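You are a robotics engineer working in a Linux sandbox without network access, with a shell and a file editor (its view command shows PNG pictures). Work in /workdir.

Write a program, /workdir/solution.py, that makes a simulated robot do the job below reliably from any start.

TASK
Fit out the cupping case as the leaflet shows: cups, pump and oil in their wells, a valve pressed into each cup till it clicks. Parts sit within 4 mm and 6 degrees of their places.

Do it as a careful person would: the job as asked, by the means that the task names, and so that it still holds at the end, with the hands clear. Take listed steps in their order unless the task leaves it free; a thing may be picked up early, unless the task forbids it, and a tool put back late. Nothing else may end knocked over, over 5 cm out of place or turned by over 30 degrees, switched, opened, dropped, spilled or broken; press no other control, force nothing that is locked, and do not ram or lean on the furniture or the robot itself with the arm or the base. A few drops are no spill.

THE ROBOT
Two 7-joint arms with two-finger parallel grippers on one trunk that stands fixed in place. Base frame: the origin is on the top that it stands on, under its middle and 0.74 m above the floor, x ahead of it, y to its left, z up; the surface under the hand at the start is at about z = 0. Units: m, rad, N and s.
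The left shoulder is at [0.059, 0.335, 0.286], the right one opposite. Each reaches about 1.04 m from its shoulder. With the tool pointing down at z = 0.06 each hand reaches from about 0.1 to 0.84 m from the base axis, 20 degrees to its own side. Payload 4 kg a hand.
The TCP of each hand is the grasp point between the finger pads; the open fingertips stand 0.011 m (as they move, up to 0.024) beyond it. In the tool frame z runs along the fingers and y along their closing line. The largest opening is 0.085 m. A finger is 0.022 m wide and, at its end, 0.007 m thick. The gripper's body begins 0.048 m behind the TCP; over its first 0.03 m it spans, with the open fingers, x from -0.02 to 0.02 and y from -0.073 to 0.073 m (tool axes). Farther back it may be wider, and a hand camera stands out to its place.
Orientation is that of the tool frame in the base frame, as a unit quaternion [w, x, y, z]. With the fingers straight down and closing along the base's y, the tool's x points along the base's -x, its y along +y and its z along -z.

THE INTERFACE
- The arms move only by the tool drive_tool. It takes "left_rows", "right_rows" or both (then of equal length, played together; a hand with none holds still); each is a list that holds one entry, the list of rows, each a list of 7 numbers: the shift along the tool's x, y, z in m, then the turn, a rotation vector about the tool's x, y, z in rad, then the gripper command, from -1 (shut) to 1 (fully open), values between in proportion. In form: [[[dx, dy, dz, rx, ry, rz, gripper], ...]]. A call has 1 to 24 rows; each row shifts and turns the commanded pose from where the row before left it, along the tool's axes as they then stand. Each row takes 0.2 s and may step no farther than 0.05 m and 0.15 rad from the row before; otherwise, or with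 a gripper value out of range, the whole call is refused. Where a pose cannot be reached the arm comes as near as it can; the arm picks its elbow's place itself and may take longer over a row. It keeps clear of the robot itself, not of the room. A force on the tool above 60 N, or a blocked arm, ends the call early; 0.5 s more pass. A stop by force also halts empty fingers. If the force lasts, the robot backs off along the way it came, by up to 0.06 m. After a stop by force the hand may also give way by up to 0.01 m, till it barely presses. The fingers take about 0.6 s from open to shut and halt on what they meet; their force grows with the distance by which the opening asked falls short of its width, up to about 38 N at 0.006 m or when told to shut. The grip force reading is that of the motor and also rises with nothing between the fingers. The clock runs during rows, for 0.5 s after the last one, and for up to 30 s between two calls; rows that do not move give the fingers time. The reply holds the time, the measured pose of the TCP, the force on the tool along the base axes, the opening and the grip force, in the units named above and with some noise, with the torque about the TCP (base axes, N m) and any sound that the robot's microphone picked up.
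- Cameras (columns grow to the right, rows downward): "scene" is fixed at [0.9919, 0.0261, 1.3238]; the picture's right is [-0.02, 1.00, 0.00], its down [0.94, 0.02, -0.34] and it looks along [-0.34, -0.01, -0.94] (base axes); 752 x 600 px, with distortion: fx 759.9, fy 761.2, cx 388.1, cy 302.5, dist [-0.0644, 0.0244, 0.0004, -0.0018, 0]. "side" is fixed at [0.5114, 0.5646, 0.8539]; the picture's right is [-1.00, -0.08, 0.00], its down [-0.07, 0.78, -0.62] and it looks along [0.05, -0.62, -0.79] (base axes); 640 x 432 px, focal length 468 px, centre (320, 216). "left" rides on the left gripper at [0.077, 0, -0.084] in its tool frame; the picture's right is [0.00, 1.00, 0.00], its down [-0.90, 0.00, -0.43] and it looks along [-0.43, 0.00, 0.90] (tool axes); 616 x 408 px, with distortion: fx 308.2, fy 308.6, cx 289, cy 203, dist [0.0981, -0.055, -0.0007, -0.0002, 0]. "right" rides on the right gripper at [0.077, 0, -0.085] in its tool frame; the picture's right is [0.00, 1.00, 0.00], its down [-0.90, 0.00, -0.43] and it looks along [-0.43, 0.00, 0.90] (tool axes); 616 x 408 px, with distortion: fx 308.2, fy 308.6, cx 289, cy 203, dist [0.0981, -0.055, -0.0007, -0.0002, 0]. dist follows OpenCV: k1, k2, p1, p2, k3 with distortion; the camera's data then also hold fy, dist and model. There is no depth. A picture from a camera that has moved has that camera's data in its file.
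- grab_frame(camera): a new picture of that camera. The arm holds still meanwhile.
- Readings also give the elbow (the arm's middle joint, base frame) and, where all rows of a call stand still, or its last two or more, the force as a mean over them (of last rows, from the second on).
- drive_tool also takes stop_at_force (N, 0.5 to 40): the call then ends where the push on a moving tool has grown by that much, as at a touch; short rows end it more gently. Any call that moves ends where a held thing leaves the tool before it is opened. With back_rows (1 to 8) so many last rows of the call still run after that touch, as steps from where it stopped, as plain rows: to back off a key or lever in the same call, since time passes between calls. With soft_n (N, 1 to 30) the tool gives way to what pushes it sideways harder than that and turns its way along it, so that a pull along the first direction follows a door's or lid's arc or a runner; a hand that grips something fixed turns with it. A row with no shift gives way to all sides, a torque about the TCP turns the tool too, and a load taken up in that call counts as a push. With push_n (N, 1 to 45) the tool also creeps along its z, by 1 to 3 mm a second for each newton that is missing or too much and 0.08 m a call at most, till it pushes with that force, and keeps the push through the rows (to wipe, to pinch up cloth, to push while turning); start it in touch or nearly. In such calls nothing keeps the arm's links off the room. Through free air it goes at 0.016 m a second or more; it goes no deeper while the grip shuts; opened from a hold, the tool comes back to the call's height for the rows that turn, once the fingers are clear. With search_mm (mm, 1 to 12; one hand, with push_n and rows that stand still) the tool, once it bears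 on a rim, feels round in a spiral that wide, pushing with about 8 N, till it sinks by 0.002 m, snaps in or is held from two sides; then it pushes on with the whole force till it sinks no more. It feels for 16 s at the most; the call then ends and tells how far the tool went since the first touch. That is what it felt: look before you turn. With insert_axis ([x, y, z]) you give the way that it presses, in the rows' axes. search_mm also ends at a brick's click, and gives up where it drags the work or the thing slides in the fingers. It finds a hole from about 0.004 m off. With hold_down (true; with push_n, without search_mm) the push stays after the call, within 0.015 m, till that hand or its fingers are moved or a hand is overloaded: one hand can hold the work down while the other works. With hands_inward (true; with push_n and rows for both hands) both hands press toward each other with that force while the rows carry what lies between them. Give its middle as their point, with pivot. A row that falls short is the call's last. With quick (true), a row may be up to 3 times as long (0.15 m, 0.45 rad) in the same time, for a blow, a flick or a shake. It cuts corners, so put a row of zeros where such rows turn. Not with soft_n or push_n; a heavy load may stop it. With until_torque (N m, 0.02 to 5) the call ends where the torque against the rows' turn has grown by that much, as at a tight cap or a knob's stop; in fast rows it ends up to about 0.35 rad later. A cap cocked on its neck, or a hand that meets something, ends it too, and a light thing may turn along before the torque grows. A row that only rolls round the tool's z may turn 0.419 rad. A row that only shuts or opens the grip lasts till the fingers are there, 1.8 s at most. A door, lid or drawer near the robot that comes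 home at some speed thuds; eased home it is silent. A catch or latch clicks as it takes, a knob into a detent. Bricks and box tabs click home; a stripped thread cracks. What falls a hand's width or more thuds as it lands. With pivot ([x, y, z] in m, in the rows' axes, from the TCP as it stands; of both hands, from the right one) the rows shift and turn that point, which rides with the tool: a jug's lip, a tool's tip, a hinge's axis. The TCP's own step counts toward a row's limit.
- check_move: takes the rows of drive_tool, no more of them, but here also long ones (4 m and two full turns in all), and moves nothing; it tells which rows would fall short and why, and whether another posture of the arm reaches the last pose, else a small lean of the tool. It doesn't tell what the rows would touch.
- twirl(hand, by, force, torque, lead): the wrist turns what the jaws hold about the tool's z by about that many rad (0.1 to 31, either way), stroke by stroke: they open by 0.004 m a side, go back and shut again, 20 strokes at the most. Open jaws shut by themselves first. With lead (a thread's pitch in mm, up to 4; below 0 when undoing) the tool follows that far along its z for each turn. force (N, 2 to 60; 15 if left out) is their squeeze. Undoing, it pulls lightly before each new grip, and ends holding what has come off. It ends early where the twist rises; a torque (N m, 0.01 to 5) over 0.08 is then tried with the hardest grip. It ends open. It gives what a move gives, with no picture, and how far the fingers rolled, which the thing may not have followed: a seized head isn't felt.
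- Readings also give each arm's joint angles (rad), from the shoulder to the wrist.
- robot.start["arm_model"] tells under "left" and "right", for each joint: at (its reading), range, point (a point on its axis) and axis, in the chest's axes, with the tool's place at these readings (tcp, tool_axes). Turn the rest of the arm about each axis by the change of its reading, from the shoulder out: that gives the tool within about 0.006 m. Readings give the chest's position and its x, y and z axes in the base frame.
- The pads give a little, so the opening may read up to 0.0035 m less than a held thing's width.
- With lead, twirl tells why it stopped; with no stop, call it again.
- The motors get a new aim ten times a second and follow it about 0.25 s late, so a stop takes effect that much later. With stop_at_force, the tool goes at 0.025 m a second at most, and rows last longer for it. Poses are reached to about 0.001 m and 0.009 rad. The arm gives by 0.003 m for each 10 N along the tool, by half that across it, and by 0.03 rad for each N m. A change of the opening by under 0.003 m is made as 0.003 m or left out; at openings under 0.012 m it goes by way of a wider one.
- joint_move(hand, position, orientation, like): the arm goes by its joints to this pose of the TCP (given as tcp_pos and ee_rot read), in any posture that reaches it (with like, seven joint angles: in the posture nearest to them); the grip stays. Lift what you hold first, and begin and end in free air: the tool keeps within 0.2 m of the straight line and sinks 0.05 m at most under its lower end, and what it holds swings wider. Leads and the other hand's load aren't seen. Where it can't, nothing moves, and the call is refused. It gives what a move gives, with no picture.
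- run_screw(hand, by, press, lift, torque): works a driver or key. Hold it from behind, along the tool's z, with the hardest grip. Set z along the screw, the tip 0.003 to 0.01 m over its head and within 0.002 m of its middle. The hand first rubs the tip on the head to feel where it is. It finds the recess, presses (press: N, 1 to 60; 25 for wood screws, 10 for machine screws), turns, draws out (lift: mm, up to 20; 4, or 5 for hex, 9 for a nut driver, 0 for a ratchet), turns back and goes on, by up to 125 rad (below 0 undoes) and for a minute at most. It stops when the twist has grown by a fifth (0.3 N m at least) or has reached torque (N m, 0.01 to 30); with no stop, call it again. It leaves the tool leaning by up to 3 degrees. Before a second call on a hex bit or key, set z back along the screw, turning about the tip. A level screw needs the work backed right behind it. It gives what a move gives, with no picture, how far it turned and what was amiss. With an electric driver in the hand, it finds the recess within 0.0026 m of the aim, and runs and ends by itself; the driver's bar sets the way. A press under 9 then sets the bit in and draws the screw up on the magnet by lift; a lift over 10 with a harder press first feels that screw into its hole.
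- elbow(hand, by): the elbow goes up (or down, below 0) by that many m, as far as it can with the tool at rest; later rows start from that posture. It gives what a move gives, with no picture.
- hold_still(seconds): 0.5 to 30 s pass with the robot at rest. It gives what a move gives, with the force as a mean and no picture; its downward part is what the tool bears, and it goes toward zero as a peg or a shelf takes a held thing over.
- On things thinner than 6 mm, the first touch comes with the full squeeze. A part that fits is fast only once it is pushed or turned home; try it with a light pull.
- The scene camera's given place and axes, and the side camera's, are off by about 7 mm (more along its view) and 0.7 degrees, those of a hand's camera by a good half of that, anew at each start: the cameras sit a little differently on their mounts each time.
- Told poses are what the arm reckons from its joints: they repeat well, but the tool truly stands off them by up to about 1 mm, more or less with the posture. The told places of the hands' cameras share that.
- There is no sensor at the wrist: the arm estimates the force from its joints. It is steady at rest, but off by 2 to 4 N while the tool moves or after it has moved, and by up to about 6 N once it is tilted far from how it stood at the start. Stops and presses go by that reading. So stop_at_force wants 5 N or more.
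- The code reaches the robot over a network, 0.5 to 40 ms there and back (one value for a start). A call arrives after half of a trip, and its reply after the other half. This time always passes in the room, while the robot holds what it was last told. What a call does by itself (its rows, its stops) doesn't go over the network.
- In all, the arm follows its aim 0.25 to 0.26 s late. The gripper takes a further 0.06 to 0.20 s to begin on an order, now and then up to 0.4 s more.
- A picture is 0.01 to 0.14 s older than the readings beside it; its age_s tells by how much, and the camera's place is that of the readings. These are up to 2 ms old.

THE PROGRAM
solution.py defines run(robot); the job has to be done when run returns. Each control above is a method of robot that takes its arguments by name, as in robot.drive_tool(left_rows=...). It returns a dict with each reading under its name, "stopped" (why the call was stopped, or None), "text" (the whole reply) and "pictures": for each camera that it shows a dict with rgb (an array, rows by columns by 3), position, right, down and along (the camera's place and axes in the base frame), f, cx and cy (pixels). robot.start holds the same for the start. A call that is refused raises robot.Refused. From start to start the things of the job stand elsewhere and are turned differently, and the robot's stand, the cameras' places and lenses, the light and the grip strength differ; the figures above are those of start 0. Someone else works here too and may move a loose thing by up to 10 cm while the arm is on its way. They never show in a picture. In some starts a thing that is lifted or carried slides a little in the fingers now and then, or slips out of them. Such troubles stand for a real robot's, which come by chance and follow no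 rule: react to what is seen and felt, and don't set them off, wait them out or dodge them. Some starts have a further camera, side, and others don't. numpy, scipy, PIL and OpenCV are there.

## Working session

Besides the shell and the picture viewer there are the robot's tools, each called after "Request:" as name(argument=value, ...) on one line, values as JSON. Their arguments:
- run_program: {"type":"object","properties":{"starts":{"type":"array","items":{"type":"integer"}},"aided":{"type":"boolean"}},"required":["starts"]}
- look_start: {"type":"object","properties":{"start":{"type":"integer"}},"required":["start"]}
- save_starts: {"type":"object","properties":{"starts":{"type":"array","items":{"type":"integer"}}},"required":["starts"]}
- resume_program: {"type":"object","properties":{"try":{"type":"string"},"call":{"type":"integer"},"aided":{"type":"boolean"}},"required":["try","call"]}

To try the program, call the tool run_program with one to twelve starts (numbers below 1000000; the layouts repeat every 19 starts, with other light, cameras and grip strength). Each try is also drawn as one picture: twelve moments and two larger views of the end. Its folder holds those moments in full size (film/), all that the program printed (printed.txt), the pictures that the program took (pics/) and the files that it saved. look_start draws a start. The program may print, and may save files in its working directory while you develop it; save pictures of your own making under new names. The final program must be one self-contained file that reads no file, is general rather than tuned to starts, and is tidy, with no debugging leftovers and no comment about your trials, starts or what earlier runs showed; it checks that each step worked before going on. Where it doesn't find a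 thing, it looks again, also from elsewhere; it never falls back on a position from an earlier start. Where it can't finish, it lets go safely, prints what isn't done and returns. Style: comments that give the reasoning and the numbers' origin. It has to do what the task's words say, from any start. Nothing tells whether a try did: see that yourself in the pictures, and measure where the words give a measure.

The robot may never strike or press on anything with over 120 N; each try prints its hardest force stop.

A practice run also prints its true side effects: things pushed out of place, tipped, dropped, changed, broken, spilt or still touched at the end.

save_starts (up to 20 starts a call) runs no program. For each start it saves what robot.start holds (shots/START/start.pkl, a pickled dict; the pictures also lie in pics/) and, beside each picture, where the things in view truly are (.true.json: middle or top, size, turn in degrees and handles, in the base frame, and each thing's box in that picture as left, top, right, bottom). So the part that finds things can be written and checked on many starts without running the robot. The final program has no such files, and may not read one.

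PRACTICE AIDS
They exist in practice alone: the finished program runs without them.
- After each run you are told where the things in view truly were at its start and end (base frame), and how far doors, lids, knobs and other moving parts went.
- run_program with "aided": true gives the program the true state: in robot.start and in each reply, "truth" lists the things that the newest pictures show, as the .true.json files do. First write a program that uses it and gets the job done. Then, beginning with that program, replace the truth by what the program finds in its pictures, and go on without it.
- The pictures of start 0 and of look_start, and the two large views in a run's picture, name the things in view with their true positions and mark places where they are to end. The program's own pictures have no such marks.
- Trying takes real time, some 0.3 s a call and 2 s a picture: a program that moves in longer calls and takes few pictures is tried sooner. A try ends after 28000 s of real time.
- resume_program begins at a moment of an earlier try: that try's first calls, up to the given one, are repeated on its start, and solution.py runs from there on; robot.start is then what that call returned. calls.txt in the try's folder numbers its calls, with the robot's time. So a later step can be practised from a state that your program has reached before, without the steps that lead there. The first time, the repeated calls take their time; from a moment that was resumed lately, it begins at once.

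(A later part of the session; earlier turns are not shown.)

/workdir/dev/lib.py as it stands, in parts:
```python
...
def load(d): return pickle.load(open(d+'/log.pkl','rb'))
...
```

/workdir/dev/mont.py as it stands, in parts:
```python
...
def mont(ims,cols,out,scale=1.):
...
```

```bash
cd /workdir && cat dev/mot2.py dev/lib.py dev/casefit.py dev/mont.py tab.py && cat solution.py | head -150
```

```text
import numpy as np, pickle, time
from scipy.spatial.transform import Rotation as Rot
def wrap(a): return (a+np.pi)%(2*np.pi)-np.pi
def frame(h,p=0.):
    c,s=np.cos(h),np.sin(h)
    x=np.array([np.cos(p)*c,np.cos(p)*s,np.sin(p)]); z=np.array([np.sin(p)*c,np.sin(p)*s,-np.cos(p)])
    return np.column_stack([x,np.cross(z,x),z])
LOG=[]
class Hand:
    def __init__(s,robot,name):
        s.r=robot;s.n=name;s.side=1 if name=='left' else -1;s.sh=np.array([0.06,0.335*s.side,0.286]);s.take(robot.start);s.g=s.w/0.085*2-1 if s.w<0.084 else 1.;s.sync()
    def take(s,r):
        n=s.n;s.last=r;s.p=np.array(r[n+'_tcp_pos']);q=r[n+'_ee_rot'];s.R=Rot.from_quat([*q[1:],q[0]]).as_matrix()
        s.q=np.array(r[n+'_joint angles']);s.F=np.array(r[n+'_force']);s.w=r[n+'_opening'];s.elb=np.array(r[n+'_elbow'])
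    def sync(s): s.cp,s.cR=s.p.copy(),s.R.copy()
    def az(s,p): return np.arctan2(p[1]-s.sh[1],p[0]-s.sh[0])
    def hp(s):
        y=s.R[:,1]; h=np.arctan2(y[0],-y[1]); ref=s.az(s.p)-s.side*s.q[6]
        return ref+wrap(h-ref), np.arcsin(s.R[2,0])
    def rows(s,way,step=0.04):
        p,R=s.cp,s.cR;h,t=s.hp();out=[]
        for p1,h1,t1 in way:
            p1=np.array(p1,float);p0=p
            n=max(1,int(np.ceil(max(np.linalg.norm(p1-p0)/step,np.hypot(h1-h,t1-t)/0.135))))
            for k in range(1,n+1):
                pk=p0+(p1-p0)*k/n;Rk=frame(h+(h1-h)*k/n,t+(t1-t)*k/n)
                out.append([*(R.T@(pk-p)),*Rot.from_matrix(R.T@Rk).as_rotvec(),s.g]);p,R=pk,Rk
            h,t=h1,t1
        return [[float(x) for x in r] for r in out]
    def drive(s,rows,**k):
        for i in range(0,len(rows),24):
            s.take(s.r.drive_tool(**{s.n+'_rows':[rows[i:i+24]]},**k))
            for r in rows[i:i+24]: s.cp=s.cp+s.cR@r[:3];s.cR=s.cR@Rot.from_rotvec(r[3:6]).as_matrix()
            if s.last['stopped'] or 'push_n' in k: s.sync()
            if s.last['stopped']: break
        ex={k:v for k,v in s.last.items() if not k.startswith(('left_','right_','chest')) and k not in('text','stopped','clock','truth','pictures') and 'joints allow' not in k}
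        if ex: print('   EXTRA',ex)
    def go(s,p,h=None,t=None,step=0.04,quiet=False,**k):
        h0,t0=s.hp();h=h0 if h is None else h;t=t0 if t is None else t
        s.drive(s.rows([(p,h,t)],step),**k)
        if not quiet: print(s.n,np.round(p,4),'e',((s.p-p)*1e3).round(1),(Rot.from_matrix(s.R@frame(h,t).T).as_rotvec()*1e3).round(),'F',s.F,'q',s.q.round(1),'ez',s.elb[2].round(2),'t',s.last['clock'])
    def grip(s,w,n=1):
        s.g=float(np.clip(w/0.085*2-1,-1,1));s.drive([[0,0,0,0,0,0,s.g]]*n)
        print(s.n,'grip',w,s.w,s.last[s.n+'_grasp_force'],s.last['clock'])
    def pic(s,tag='',cam=None):
        cam=cam or s.n;r=s.r.grab_frame(camera=cam)
        LOG.append(dict(tag=tag,cam=cam,pic=r['pictures'][cam],p=s.p.copy(),R=s.R.copy(),w=s.w,truth=r.get('truth')));return r
    def home(s):
        h,t=s.hp();s.go([*s.p[:2],0.38],h,0.)
        if s.q[1]<0:
            q=Rot.from_matrix(s.R).as_quat()
            s.take(s.r.joint_move(hand=s.n,position=s.p.tolist(),orientation=[q[3],*q[:3]],like=[0,0.4,-0.5,1.5,0.2,1.4,float(s.q[6])]))
            s.sync();print('unflip',s.q,s.last['clock'],s.last['stopped'])
        s.park()
    def park(s):
        p=np.array([0.42,0.45*s.side,0.36]);s.go([*s.p[:2],0.36]);s.go(p,s.az(p),0.)
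    def up(s):
        s.take(s.r.elbow(hand=s.n,by=0.2));print('elbow',s.elb,s.q.round(2),s.last['clock'],s.last['stopped'])
def save(): pickle.dump(LOG,open('log.pkl','wb'))
import glob,sys,pickle
sys.path.insert(0,'/workdir/dev')
from mont import mont
for _f in sorted(glob.glob('/workdir/src/*.py')): exec(compile(open(_f).read(),_f,'exec'))
np.set_printoptions(suppress=True,linewidth=160,precision=4)
def load(d): return pickle.load(open(d+'/log.pkl','rb'))
def mkview(e,mount=np.zeros(6)):
    if e['cam'] in('left','right'): return View(e['pic'],Pose(e['p'],e['R']),e['w'],mount)
    return View(e['pic'])
def draw(view,pts,im=None,k=3,col=(0,0,255)):
    if im is None: im=cv2.resize(view.rgb[...,::-1].astype(np.uint8),None,fx=k,fy=k,interpolation=cv2.INTER_CUBIC)
    for u in view.project(pts): cv2.circle(im,(int(round((u[0]+.5)*k-.5)),int(round((u[1]+.5)*k-.5))),0 if k<3 else 1,col,-1)
    return im
def crop(view,im,p,r,k=3):
    u=(view.project(np.array(p))*k).astype(int);pad=cv2.copyMakeBorder(im,r,r,r,r,0)
    u=np.clip(u,0,[im.shape[1],im.shape[0]])
    return pad[u[1]:u[1]+2*r,u[0]:u[0]+2*r]
import sys; sys.path.insert(0,'/workdir/dev')
import numpy as np, cv2, pickle, glob
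from scipy.spatial.transform import Rotation as Rot
from scipy.optimize import least_squares
from cam0 import Cam
import copy
def rz(a): c,s=np.cos(a),np.sin(a); return np.array([[c,-s,0],[s,c,0],[0,0,1]])
def corrected(e,m):
    c=Cam(e['pic']); R=e['R']
    c.pos=c.pos+R@m[:3]; c.R=Rot.from_rotvec(R@m[3:]).as_matrix()@c.R
    return c
G0=np.array([-.094,.0665,.0274, -.094,-.0075,.0274, -.016,.0665,.0229, -.016,-.0075,.0229, .056,.0665,.0184, .056,-.0075,.0184, .112,.0295,.0164, -.025,-.0735,.0764,.0144, .022,.006])
def pts(G,camloc):
    # returns 3D pts (case frame), outward normals, kind (0 far rim,1 near rim,2 floor), wall height seen
    zt,zb=G[-2:];P=[];N=[];I=[]
    for i in range(7):
        a=np.linspace(0,2*np.pi,48,endpoint=False);n=np.c_[np.cos(a),np.sin(a)]
        P.append(G[3*i:3*i+2]+G[3*i+2]*n);N.append(n);I+= [i]*48
    cx,cy,a,b=G[21:25]
    for n,m,k in (((0,1),(1,0),30),((0,-1),(1,0),30),((1,0),(0,1),6),((-1,0),(0,1),6)):
        t=np.linspace(-.8,.8,k)[:,None];P.append([cx,cy]+(np.array(n)+t*np.array(m))*[a,b]);N.append(np.tile(n,(k,1)));I+=[7]*k
    P=np.vstack(P);N=np.vstack(N).astype(float)
    return np.vstack([np.c_[P,np.full(len(P),zt)],np.c_[P,np.full(len(P),zb)]]),np.vstack([N,N]),np.array(I+I)
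def samp(img,uv): 
    uv=uv.astype(np.float32);return cv2.remap(img,uv[...,0],uv[...,1],cv2.INTER_CUBIC,borderMode=cv2.BORDER_REPLICATE)
def measure(c,G,pose,rng):
    P,N,I=pts(G,None);n=len(P)//2
    Rw=rz(pose[2]);W=P@Rw.T+[pose[0],pose[1],0];Nw=np.c_[N,np.zeros(len(N))]@Rw.T
    Tw=np.cross([0,0,1],Nw)
    u=c.proj(W);t=c.proj(W+1e-4*Tw)-u;t/=np.linalg.norm(t,axis=1)[:,None];nn=np.c_[t[:,1],-t[:,0]]
    nn*=np.sign(((c.proj(W+1e-4*Nw)-u)*nn).sum(1))[:,None]
    wall=((u[:n]-u[n:])*nn[:n]).sum(1); wall=np.r_[wall,wall]
    kind=np.r_[np.where(wall[:n]>0,0,1),np.full(n,2)]
    ok=np.where(kind==1,wall<-1.0,wall>3)
    H,Wd=c.img.shape[:2];ok&=(u[:,0]>8)&(u[:,0]<Wd-8)&(u[:,1]>8)&(u[:,1]<H-8)
    ok&=~((u[:,1]>245)&((u[:,0]<185)|(u[:,0]>380)))
    s=np.arange(-rng-1,rng+1.01,0.25)
    f=c.img.astype(np.float32)
    prof=sum(samp(f,u[:,None]+s[None,:,None]*nn[:,None]+k*t[:,None]) for k in(-1,0,1))/3
    g=prof[:,6:]-prof[:,:-6];sc=s[3:-3]
    lum=g.mean(2)
    sco=np.where((kind==0)[:,None],lum,np.where((kind==2)[:,None],-lum,np.linalg.norm(g,axis=2)/1.7))
    j=np.clip(sco.argmax(1),1,len(sc)-2);r=np.arange(len(j))
    a,b,d=sco[r,j-1],sco[r,j],sco[r,j+1];off=sc[j]+0.25*np.clip(0.5*(a-d)/np.minimum(a-2*b+d,-1e-6),-1,1)
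    ok&=(b>6)&(np.abs(off)<rng)
    return ok,u+off[:,None]*nn,nn,kind,b,I
if __name__=='__main__':
    sets=[]
    for d in sorted(glob.glob('runs/006*')):
        L=pickle.load(open(d+'/log.pkl','rb'));case=[t for t in L[0]['truth'] if 'case' in t['name']][0]
        for h in('left','right'):
            sets.append(dict(v=[e for e in L if e['cam']==h and e['tag']=='case'],x=np.r_[np.zeros(6),case['centre'][:2],np.radians(case['yaw'])],name=d+h))
    G=G0.copy();bias=np.zeros(3)
    for it,rng in enumerate((10,7,5,4,4,3,2.5,2,2,2)):
        for S in sets:
            S['m']=[measure(corrected(e,S['x'][:6]),G,S['x'][6:],rng) for e in S['v']]
        def res(S,x,G,bias):
            P=pts(G,None)[0]@rz(x[8]).T+[x[6],x[7],0]
            return np.concatenate([((corrected(e,x[:6]).proj(P[m[0]])-m[1][m[0]])*m[2][m[0]]).sum(1)+bias[m[3][m[0]]] for e,m in zip(S['v'],S['m'])])
        if it<4:
            for S in sets:
                S['x']=least_squares(lambda x:np.r_[res(S,x,G,bias),x[:3]/.004,x[3:6]/.01],S['x'],loss='cauchy',f_scale=rng/6,x_scale=1e-3).x
        else:
            def full(z):
                G=z[:27];b=z[27:30];out=[res(S,z[30+9*i:39+9*i],G,b) for i,S in enumerate(sets)]
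                # gauge: first-column positions and top height
                return np.concatenate(out+[[(G[0]+.094)*3e3,(G[1]-.0665)*3e3,(G[13]-.0665)*3e3,(G[25]-.022)*3e3]])
            z=least_squares(full,np.r_[G,bias,np.concatenate([S['x'] for S in sets])],loss='cauchy',f_scale=.3,x_scale=1e-3,max_nfev=10).x
            G=z[:27];bias=z[27:30]
            for i,S in enumerate(sets):S['x']=z[30+9*i:39+9*i]
    np.set_printoptions(suppress=True,linewidth=150)
    print((G[:21].reshape(7,3)*1e3).round(2),(G[21:]*1e3).round(2),bias)
    for S in sets:
        r=res(S,S['x'],G,bias);print(S['name'],(S['x'][:8]*1e3).round(1),np.degrees(S['x'][8]).round(2),np.median(abs(r)).round(2),len(r))
        out=[]
        for e,m in zip(S['v'],S['m']):
            S1=dict(v=[e],m=[m]);o=least_squares(lambda p:res(S1,np.r_[S['x'][:6],p],G,bias),S['x'][6:],loss='cauchy',f_scale=.3,x_scale=1e-3)
            out.append((*((o.x-S['x'][6:])[:2]*1e3).round(2),np.median(abs(o.fun)).round(2)))
        print('   ',np.array(out).tolist())
import cv2,sys,numpy as np
def mont(ims,cols,out,scale=1.):
    ims=[cv2.imread(i) if isinstance(i,str) else i for i in ims]
    if scale!=1: ims=[cv2.resize(i,None,fx=scale,fy=scale,interpolation=cv2.INTER_CUBIC if scale>1 else cv2.INTER_AREA) for i in ims]
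    H=max(i.shape[0] for i in ims);W=max(i.shape[1] for i in ims)
    rows=(len(ims)+cols-1)//cols
    o=np.zeros((rows*H,cols*W,3),np.uint8)
    for k,i in enumerate(ims):
        if i.ndim==2: i=cv2.cvtColor(i,cv2.COLOR_GRAY2BGR)
        o[k//cols*H:k//cols*H+i.shape[0],k%cols*W:k%cols*W+i.shape[1]]=i
    cv2.imwrite(out,o)
if __name__=='__main__':
    mont(sys.argv[4:],int(sys.argv[2]),sys.argv[1],float(sys.argv[3]))
import json,pickle,glob,sys
import numpy as np
def truth(s):
    T={}
    for f in sorted(glob.glob(f'shots/{s}/pics/*.true.json')):
        for t in json.load(open(f))['things']:
            T[(t['name'],tuple(t['centre']))]=t
    return list(T.values())
if __name__=='__main__':
  for s in map(int,sys.argv[1:]):
    d=pickle.load(open(f'shots/{s}/start.pkl','rb'))
    print('==',s,'L',d['left_tcp_pos'],d['left_ee_rot'],'R',d['right_tcp_pos'],d['right_ee_rot'],'chest',d['chest position'], 'cam',d['pictures']['scene']['position'], round(d['pictures']['scene']['f']), list(d['pictures']))
    T=truth(s)
    for n in ['cupping case','leaflet','hand pump','glide oil bottle']:
        for t in T:
            if t['name']==n: print('  ',n,t['centre'],t['yaw'],t['tilt'],t['size'])
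    print('   cups',[(t['name'][0],*t['centre'][:2]) for t in T if 'vacuum' in t['name']])
    print('   valves',[tuple(t['centre'][:2]) for t in T if 'valve' in t['name']])
    print('   other',[t for t in T if not any(k in t['name'] for k in ['valve','vacuum','case','leaflet','pump','oil'])])
import numpy as np, pickle, time
from scipy.spatial.transform import Rotation as Rot
def wrap(a): return (a+np.pi)%(2*np.pi)-np.pi
def frame(h,p=0.):
    c,s=np.cos(h),np.sin(h)
    x=np.array([np.cos(p)*c,np.cos(p)*s,np.sin(p)]); z=np.array([np.sin(p)*c,np.sin(p)*s,-np.cos(p)])
    return np.column_stack([x,np.cross(z,x),z])
LOG=[]
class Hand:
    def __init__(s,robot,name):
        s.r=robot;s.n=name;s.side=1 if name=='left' else -1;s.sh=np.array([0.06,0.335*s.side,0.286]);s.take(robot.start);s.g=s.w/0.085*2-1 if s.w<0.084 else 1.;s.sync()
    def take(s,r):
        n=s.n;s.last=r;s.p=np.array(r[n+'_tcp_pos']);q=r[n+'_ee_rot'];s.R=Rot.from_quat([*q[1:],q[0]]).as_matrix()
        s.q=np.array(r[n+'_joint angles']);s.F=np.array(r[n+'_force']);s.w=r[n+'_opening'];s.elb=np.array(r[n+'_elbow'])
    def sync(s): s.cp,s.cR=s.p.copy(),s.R.copy()
    def az(s,p): return np.arctan2(p[1]-s.sh[1],p[0]-s.sh[0])
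    def hp(s):
        y=s.R[:,1]; h=np.arctan2(y[0],-y[1]); ref=s.az(s.p)-s.side*s.q[6]
        return ref+wrap(h-ref), np.arcsin(s.R[2,0])
    def rows(s,way,step=0.04):
        p,R=s.cp,s.cR;h,t=s.hp();out=[]
        for p1,h1,t1 in way:
            p1=np.array(p1,float);p0=p
            n=max(1,int(np.ceil(max(np.linalg.norm(p1-p0)/step,np.hypot(h1-h,t1-t)/0.135))))
            for k in range(1,n+1):
                pk=p0+(p1-p0)*k/n;Rk=frame(h+(h1-h)*k/n,t+(t1-t)*k/n)
                out.append([*(R.T@(pk-p)),*Rot.from_matrix(R.T@Rk).as_rotvec(),s.g]);p,R=pk,Rk
            h,t=h1,t1
        return [[float(x) for x in r] for r in out]
    def drive(s,rows,**k):
        for i in range(0,len(rows),24):
            s.take(s.r.drive_tool(**{s.n+'_rows':[rows[i:i+24]]},**k))
            for r in rows[i:i+24]: s.cp=s.cp+s.cR@r[:3];s.cR=s.cR@Rot.from_rotvec(r[3:6]).as_matrix()
            if s.last['stopped'] or 'push_n' in k: s.sync()
            if s.last['stopped']: break
        ex={k:v for k,v in s.last.items() if not k.startswith(('left_','right_','chest')) and k not in('text','stopped','clock','truth','pictures') and 'joints allow' not in k}
        if ex: print('   EXTRA',ex)
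    def go(s,p,h=None,t=None,step=0.04,quiet=False,**k):
        h0,t0=s.hp();h=h0 if h is None else h;t=t0 if t is None else t
        s.drive(s.rows([(p,h,t)],step),**k)
        if not quiet: print(s.n,np.round(p,4),'e',((s.p-p)*1e3).round(1),(Rot.from_matrix(s.R@frame(h,t).T).as_rotvec()*1e3).round(),'F',s.F,'q',s.q.round(1),'ez',s.elb[2].round(2),'t',s.last['clock'])
    def grip(s,w,n=1):
        s.g=float(np.clip(w/0.085*2-1,-1,1));s.drive([[0,0,0,0,0,0,s.g]]*n)
        print(s.n,'grip',w,s.w,s.last[s.n+'_grasp_force'],s.last['clock'])
    def pic(s,tag='',cam=None):
        cam=cam or s.n;r=s.r.grab_frame(camera=cam)
        LOG.append(dict(tag=tag,cam=cam,pic=r['pictures'][cam],p=s.p.copy(),R=s.R.copy(),w=s.w,truth=r.get('truth')));return r
    def home(s):
        h,t=s.hp();s.go([*s.p[:2],0.38],h,0.)
        if s.q[1]<0:
            q=Rot.from_matrix(s.R).as_quat()
            s.take(s.r.joint_move(hand=s.n,position=s.p.tolist(),orientation=[q[3],*q[:3]],like=[0,0.4,-0.5,1.5,0.2,1.4,float(s.q[6])]))
            s.sync();print('unflip',s.q,s.last['clock'],s.last['stopped'])
        s.park()
    def park(s):
        p=np.array([0.42,0.45*s.side,0.36]);s.go([*s.p[:2],0.36]);s.go(p,s.az(p),0.)
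    def up(s):
        s.take(s.r.elbow(hand=s.n,by=0.2));print('elbow',s.elb,s.q.round(2),s.last['clock'],s.last['stopped'])
def save(): pickle.dump(LOG,open('log.pkl','wb'))
import sys
def things(H,key): return [t for t in H.last['truth'] if key in t['name']]
def show(H,key,p):
    t=min(things(H,key),key=lambda t:np.hypot(*(np.array(t['centre'][:2])-p[:2])));print('   TRUE',t['name'],t['centre'],t['tilt'],t['foot_top_z'])
def run(robot):
    sys.stdout=open('out.txt','w')
    L,R=Hand(robot,'left'),Hand(robot,'right')
    cx,cy,a=0.4737,-0.0867,np.radians(87.05)
    W=lambda x,y:np.array([cx+x*np.cos(a)-y*np.sin(a),cy+x*np.sin(a)+y*np.cos(a)])
    def fetch(v,z,w):
        L.go([*L.p[:2],0.13],0,0,quiet=True);L.go([*v,0.13],0,0,quiet=True);L.grip(0.03);L.go([*v,z],0,0);L.grip(w,3);L.go([*v,0.13],0,0);L.pic('vheld');show(L,'cup valve',np.array(v))
    # A: full grip, stepwise
    fetch((0.578,0.161),0.039,0)
    w=np.array([0.481,-0.1035]);L.go([*w,0.13],0,0);L.go([*w,0.104],0,0)
    for k in range(12):
        L.go([*w,L.cp[2]-0.002],0,0,step=0.002);show(L,'cup valve',w)
        if L.F[2]>35: break
    L.grip(0.03);L.go([*w,0.12],0,0);L.pic('vdone');show(L,'cup valve',w);show(L,'vacuum',w)
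    # B: search
    fetch((0.534,0.154),0.039,0)
    w=np.array([0.403+0.002,-0.178]);L.go([*w,0.13],0,0);L.go([*w,0.104],0,0)
    L.drive([[0,0,0,0,0,0,L.g]]*3,push_n=20,search_mm=4);print(L.p,L.F,L.last['clock']);show(L,'cup valve',w);L.pic('vB')
    L.grip(0.03);L.go([*L.p[:2],0.12],0,0);L.pic('vdone');show(L,'cup valve',w);show(L,'vacuum',w)
    # press with shut fingers
    L.grip(0.0);w=np.array([0.403,-0.178]);L.go([*w,0.118],0,0)
    for k in range(12):
        L.go([*w,L.cp[2]-0.002],0,0,step=0.002);show(L,'cup valve',w)
        if L.F[2]>38: break
    L.go([*w,0.13],0,0);L.pic('vdone');show(L,'cup valve',w)
    save();sys.stdout.flush()
```

View /workdir/start0/pics/000_scene.png

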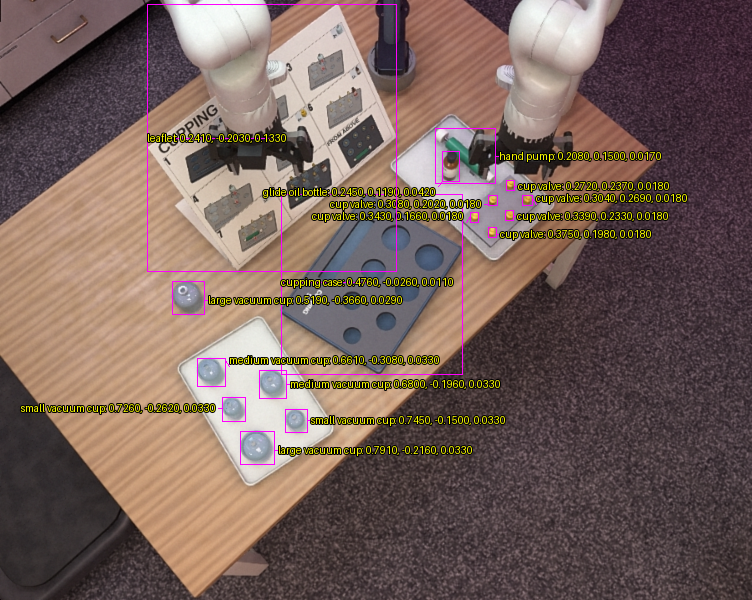

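```bash
cd /workdir && python3 dev/mont.py v/a.png 4 0.5 $(for s in 0 1 2 4 5 6 7 8 9 10 11 12; do echo shots/$s/pics/*scene.png; done) && python3 dev/mont.py v/b.png 4 0.5 $(for s in 13 14 15 16 17 18 3 22 19 20 21 23; do echo shots/$s/pics/*scene.png; done); ls shots/0/pics; cat shots/0/pics/000_scene.true.json | head -c 1500; python3 tab.py 0 1 2
```

```text
000_left.json
000_left.png
000_left.true.json
000_right.json
000_right.png
000_right.true.json
000_scene.json
000_scene.png
000_scene.true.json
000_side.json
000_side.png
000_side.true.json
{"time_s": 0.0, "things": [{"name": "cupping case", "centre": [0.476, -0.026, 0.011], "size": [0.29, 0.22, 0.022], "yaw": -31.0, "tilt": 0, "foot_top_z": [0.0, 0.022], "box": [281, 194, 462, 374]}, {"name": "large vacuum cup", "centre": [0.519, -0.366, 0.029], "size": [0.052, 0.052, 0.058], "yaw": -137.0, "tilt": 0, "foot_top_z": [0.0, 0.058], "box": [172, 281, 204, 314]}, {"name": "large vacuum cup", "centre": [0.791, -0.216, 0.033], "size": [0.052, 0.052, 0.058], "yaw": 125.0, "tilt": 0, "foot_top_z": [0.004, 0.062], "box": [240, 431, 274, 464]}, {"name": "medium vacuum cup", "centre": [0.661, -0.308, 0.033], "size": [0.043, 0.043, 0.058], "yaw": 125.0, "tilt": 0, "foot_top_z": [0.004, 0.062], "box": [197, 358, 225, 386]}, {"name": "medium vacuum cup", "centre": [0.68, -0.196, 0.033], "size": [0.043, 0.043, 0.058], "yaw": 125.0, "tilt": 0, "foot_top_z": [0.004, 0.062], "box": [259, 370, 286, 398]}, {"name": "small vacuum cup", "centre": [0.726, -0.262, 0.033], "size": [0.034, 0.034, 0.058], "yaw": 125.0, "tilt": 0, "foot_top_z": [0.004, 0.062], "box": [222, 397, 245, 421]}, {"name": "small vacuum cup", "centre": [0.745, -0.15, 0.033], "size": [0.034, 0.034, 0.058], "yaw": 125.0, "tilt": 0, "foot_top_z": [0.004, 0.062], "box":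 [285, 409, 307, 432]}, {"name": "hand pump", "centre": [0.208, 0.15, 0.017], "size": [0.15, 0.026, 0.026], "yaw": -135.0, "tilt": 5, "foot_top_z": [0.003, 0.031], "box": [435, 128, 495, 183]}, {"name": "glide oil bottle", "centre": [0.245, 0.119, 0.042== 0 L [0.4164, 0.1954, 0.3225] [0.0, 0.0, 1.0, 0.0] R [0.4238, -0.1784, 0.3337] [0.0, -0.001, 1.0, 0.001] chest [-0.0003, 0.0, 0.2856] cam [0.9919 0.0261 1.3238] 760 ['scene', 'right', 'left', 'side']
   cupping case [0.476, -0.026, 0.011] -31.0 0 [0.29, 0.22, 0.022]
   leaflet [0.241, -0.203, 0.133] 135.0 0 [0.42, 0.193, 0.265]
   hand pump [0.208, 0.15, 0.017] -135.0 5 [0.15, 0.026, 0.026]
   glide oil bottle [0.245, 0.119, 0.042] 17.0 0 [0.03, 0.03, 0.075]
   cups [('l', 0.519, -0.366), ('l', 0.791, -0.216), ('m', 0.661, -0.308), ('m', 0.68, -0.196), ('s', 0.726, -0.262), ('s', 0.745, -0.15)]
   valves [(0.375, 0.198), (0.343, 0.166), (0.339, 0.233), (0.308, 0.202), (0.304, 0.269), (0.272, 0.237)]
   other []
== 1 L [0.4295, 0.1653, 0.285] [0.0, 0.0, 1.0, 0.0] R [0.4672, -0.2781, 0.2963] [0.001, 0.0, 1.0, 0.0] chest [-0.0001, -0.0001, 0.2857] cam [0.585  0.3737 1.3613] 709 ['scene', 'right', 'left', 'side']
   cupping case [0.447, -0.058, 0.011] -43.0 0 [0.29, 0.22, 0.022]
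   leaflet [0.253, -0.222, 0.133] 138.0 0 [0.42, 0.193, 0.265]
   hand pump [0.216, 0.154, 0.017] -128.0 5 [0.15, 0.026, 0.026]
   glide oil bottle [0.251, 0.065, 0.042] -41.0 0 [0.03, 0.03, 0.075]
   cups [('l', 0.538, -0.329), ('l', 0.791, -0.206), ('m', 0.687, -0.328), ('m', 0.678, -0.215), ('s', 0.739, -0.267), ('s', 0.73, -0.154)]
   valves [(0.376, 0.221), (0.348, 0.186), (0.337, 0.252), (0.309, 0.217), (0.298, 0.283), (0.27, 0.248)]
   other []
== 2 L [0.4554, 0.068, 0.2603] [0.001, -0.001, 1.0, -0.001] R [0.4228, -0.3416, 0.2812] [0.001, 0.0, 1.0, 0.0] chest [-0.0001, 0.0, 0.2859] cam [0.5971 0.142  1.3961] 760 ['scene', 'right', 'left', 'side']
   cupping case [0.473, -0.087, 0.011] 87.0 0 [0.29, 0.22, 0.022]
   hand pump [0.414, 0.218, 0.017] -170.0 5 [0.15, 0.026, 0.026]
   glide oil bottle [0.421, 0.166, 0.042] 81.0 0 [0.03, 0.03, 0.075]
   cups [('l', 0.405, -0.37), ('l', 0.574, -0.462), ('m', 0.415, -0.443), ('m', 0.504, -0.373), ('s', 0.495, -0.452), ('s', 0.584, -0.383)]
   valves [(0.578, 0.161), (0.534, 0.154), (0.57, 0.21), (0.525, 0.203), (0.561, 0.26), (0.517, 0.252), (0.471, 0.194)]
   other []
```

View /workdir/v/a.png

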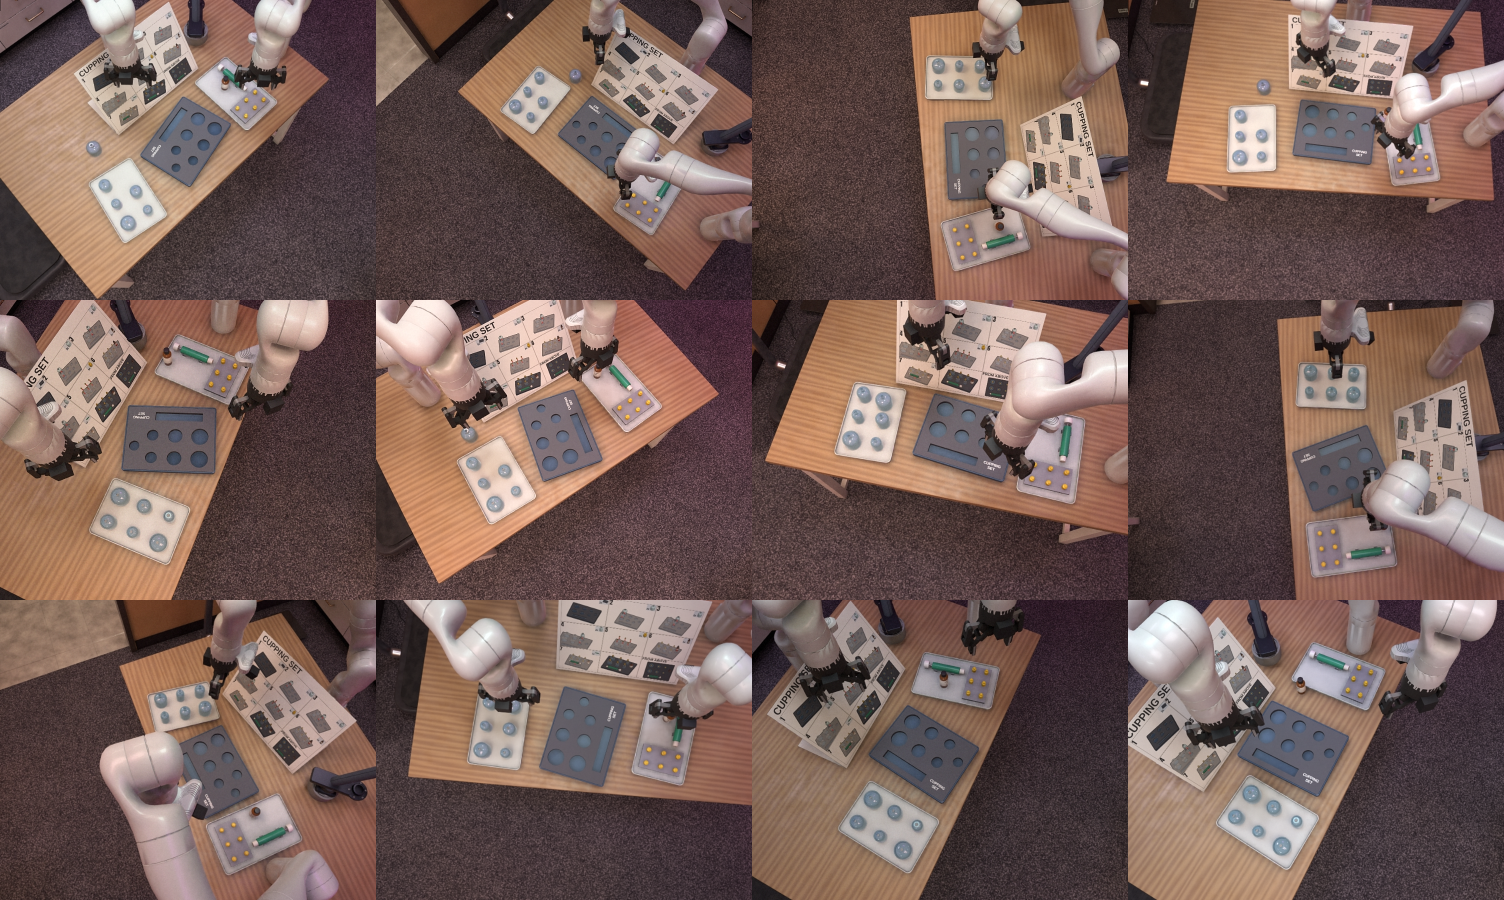

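View /workdir/v/b.png

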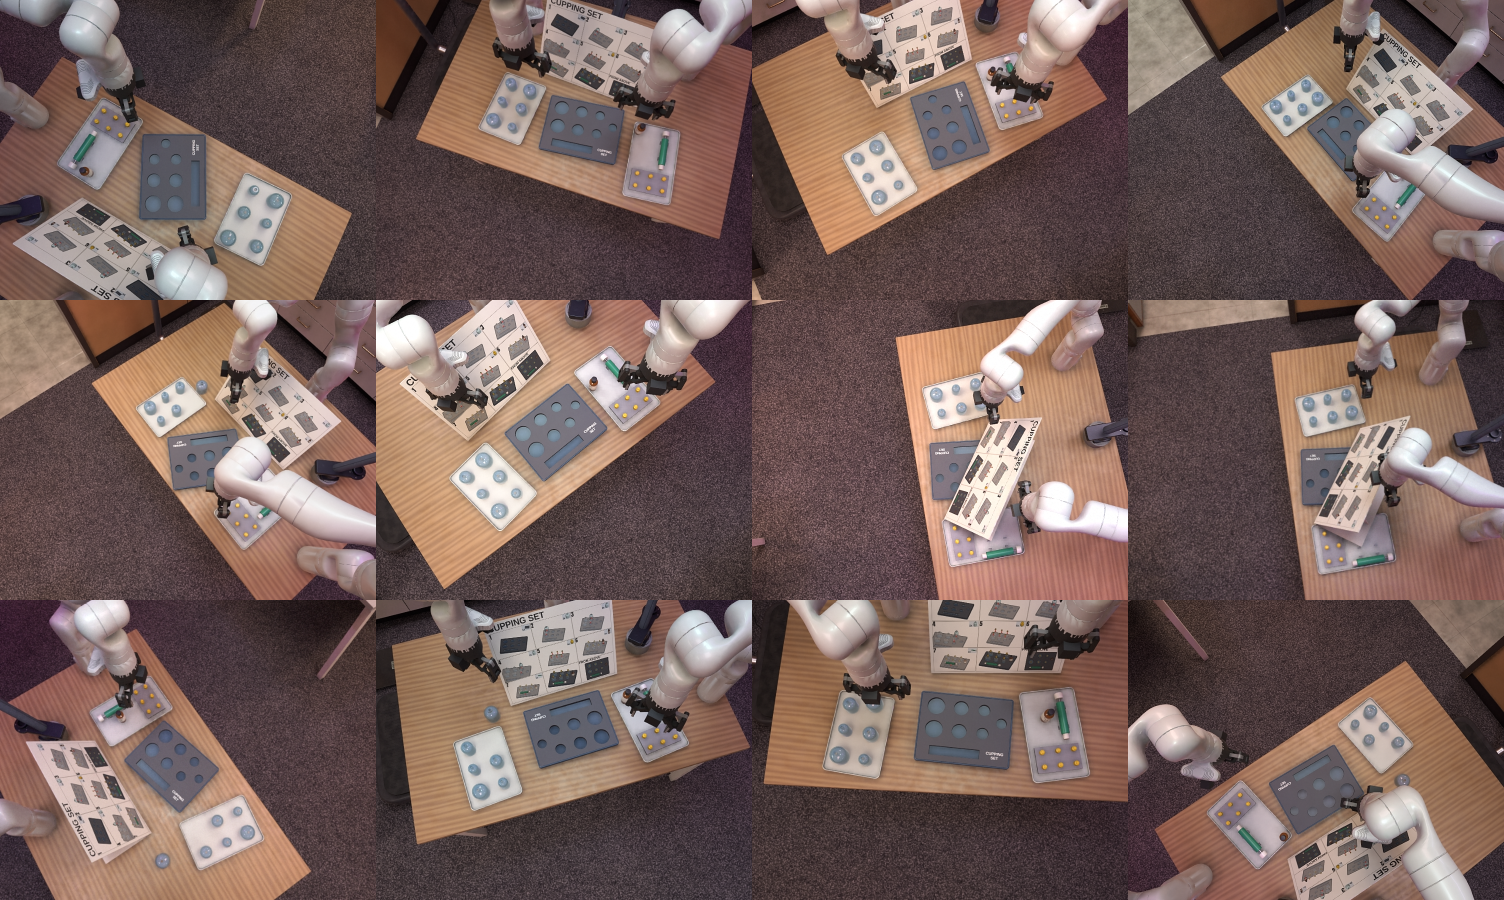

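```bash
cd /workdir && cat > /tmp/a.py <<'E'
exec(open('/workdir/dev/lib.py').read())
L=load('runs/007_start2')
print([(i,e['tag'],e['cam'][0]) for i,e in enumerate(L)])
seen={};ims=[]
for e in L:
    if e['tag'] not in seen:
        seen[e['tag']]=1;ims.append(e['pic']['rgb'][...,::-1].copy());print(e['tag'],e['p'],e['w'])
mont(ims,4,'v/a.png',0.75)
E
python3 /tmp/a.py
```

```text
[(0, 'survey', 's'), (1, 'case', 'r'), (2, 'case', 'r'), (3, 'case', 'r'), (4, 'case', 'r'), (5, 'case', 'l'), (6, 'case', 'l'), (7, 'case', 'l'), (8, 'case', 'l'), (9, 'things', 'l'), (10, 'things', 'l'), (11, 'things', 'l'), (12, 'things', 'l'), (13, 'things', 'l'), (14, 'things', 'r'), (15, 'things', 'r'), (16, 'things', 'r'), (17, 'things', 'r'), (18, 'hover', 'r'), (19, 'around', 'r'), (20, 'grasped', 'r'), (21, 'held', 'r'), (22, 'over', 'r'), (23, 'down', 'r'), (24, 'placed', 'r'), (25, 'hover', 'r'), (26, 'around', 'r'), (27, 'grasped', 'r'), (28, 'held', 'r'), (29, 'over', 'r'), (30, 'down', 'r'), (31, 'placed', 'r'), (32, 'hover', 'r'), (33, 'around', 'r'), (34, 'grasped', 'r'), (35, 'held', 'r'), (36, 'over', 'r'), (37, 'down', 'r'), (38, 'placed', 'r'), (39, 'vhover', 'l'), (40, 'varound', 'l'), (41, 'vgrasped', 'l'), (42, 'vheld', 'l'), (43, 'vover', 'l'), (44, 'vover', 'l'), (45, 'vdown', 'l'), (46, 'vdown', 'l'), (47, 'vdown', 'l'), (48, 'vdone', 'l')]
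survey [0.4205 0.4499 0.3604] 0.0853
case [ 0.4929 -0.0859  0.2   ] 0.0853
things [0.4386 0.19   0.2003] 0.0853
hover [ 0.4051 -0.3704  0.1196] 0.0724
around [ 0.4051 -0.3687  0.0421] 0.0721
grasped [ 0.405  -0.3694  0.0429] 0.0517
held [ 0.4046 -0.3699  0.1195] 0.0517
over [ 0.4017 -0.1773  0.067 ] 0.0517
down [ 0.4029 -0.177   0.0478] 0.0517
placed [ 0.4021 -0.1774  0.1205] 0.0687
vhover [0.5787 0.1603 0.0802] 0.0347
varound [0.5774 0.1611 0.0396] 0.0347
vgrasped [0.5774 0.1608 0.0395] 0.015
vheld [0.5777 0.162  0.1304] 0.015
vover [ 0.4801 -0.1031  0.1306] 0.015
vdown [ 0.4807 -0.1032  0.1016] 0.015
vdone [ 0.4775 -0.0987  0.1067] 0.0299
```

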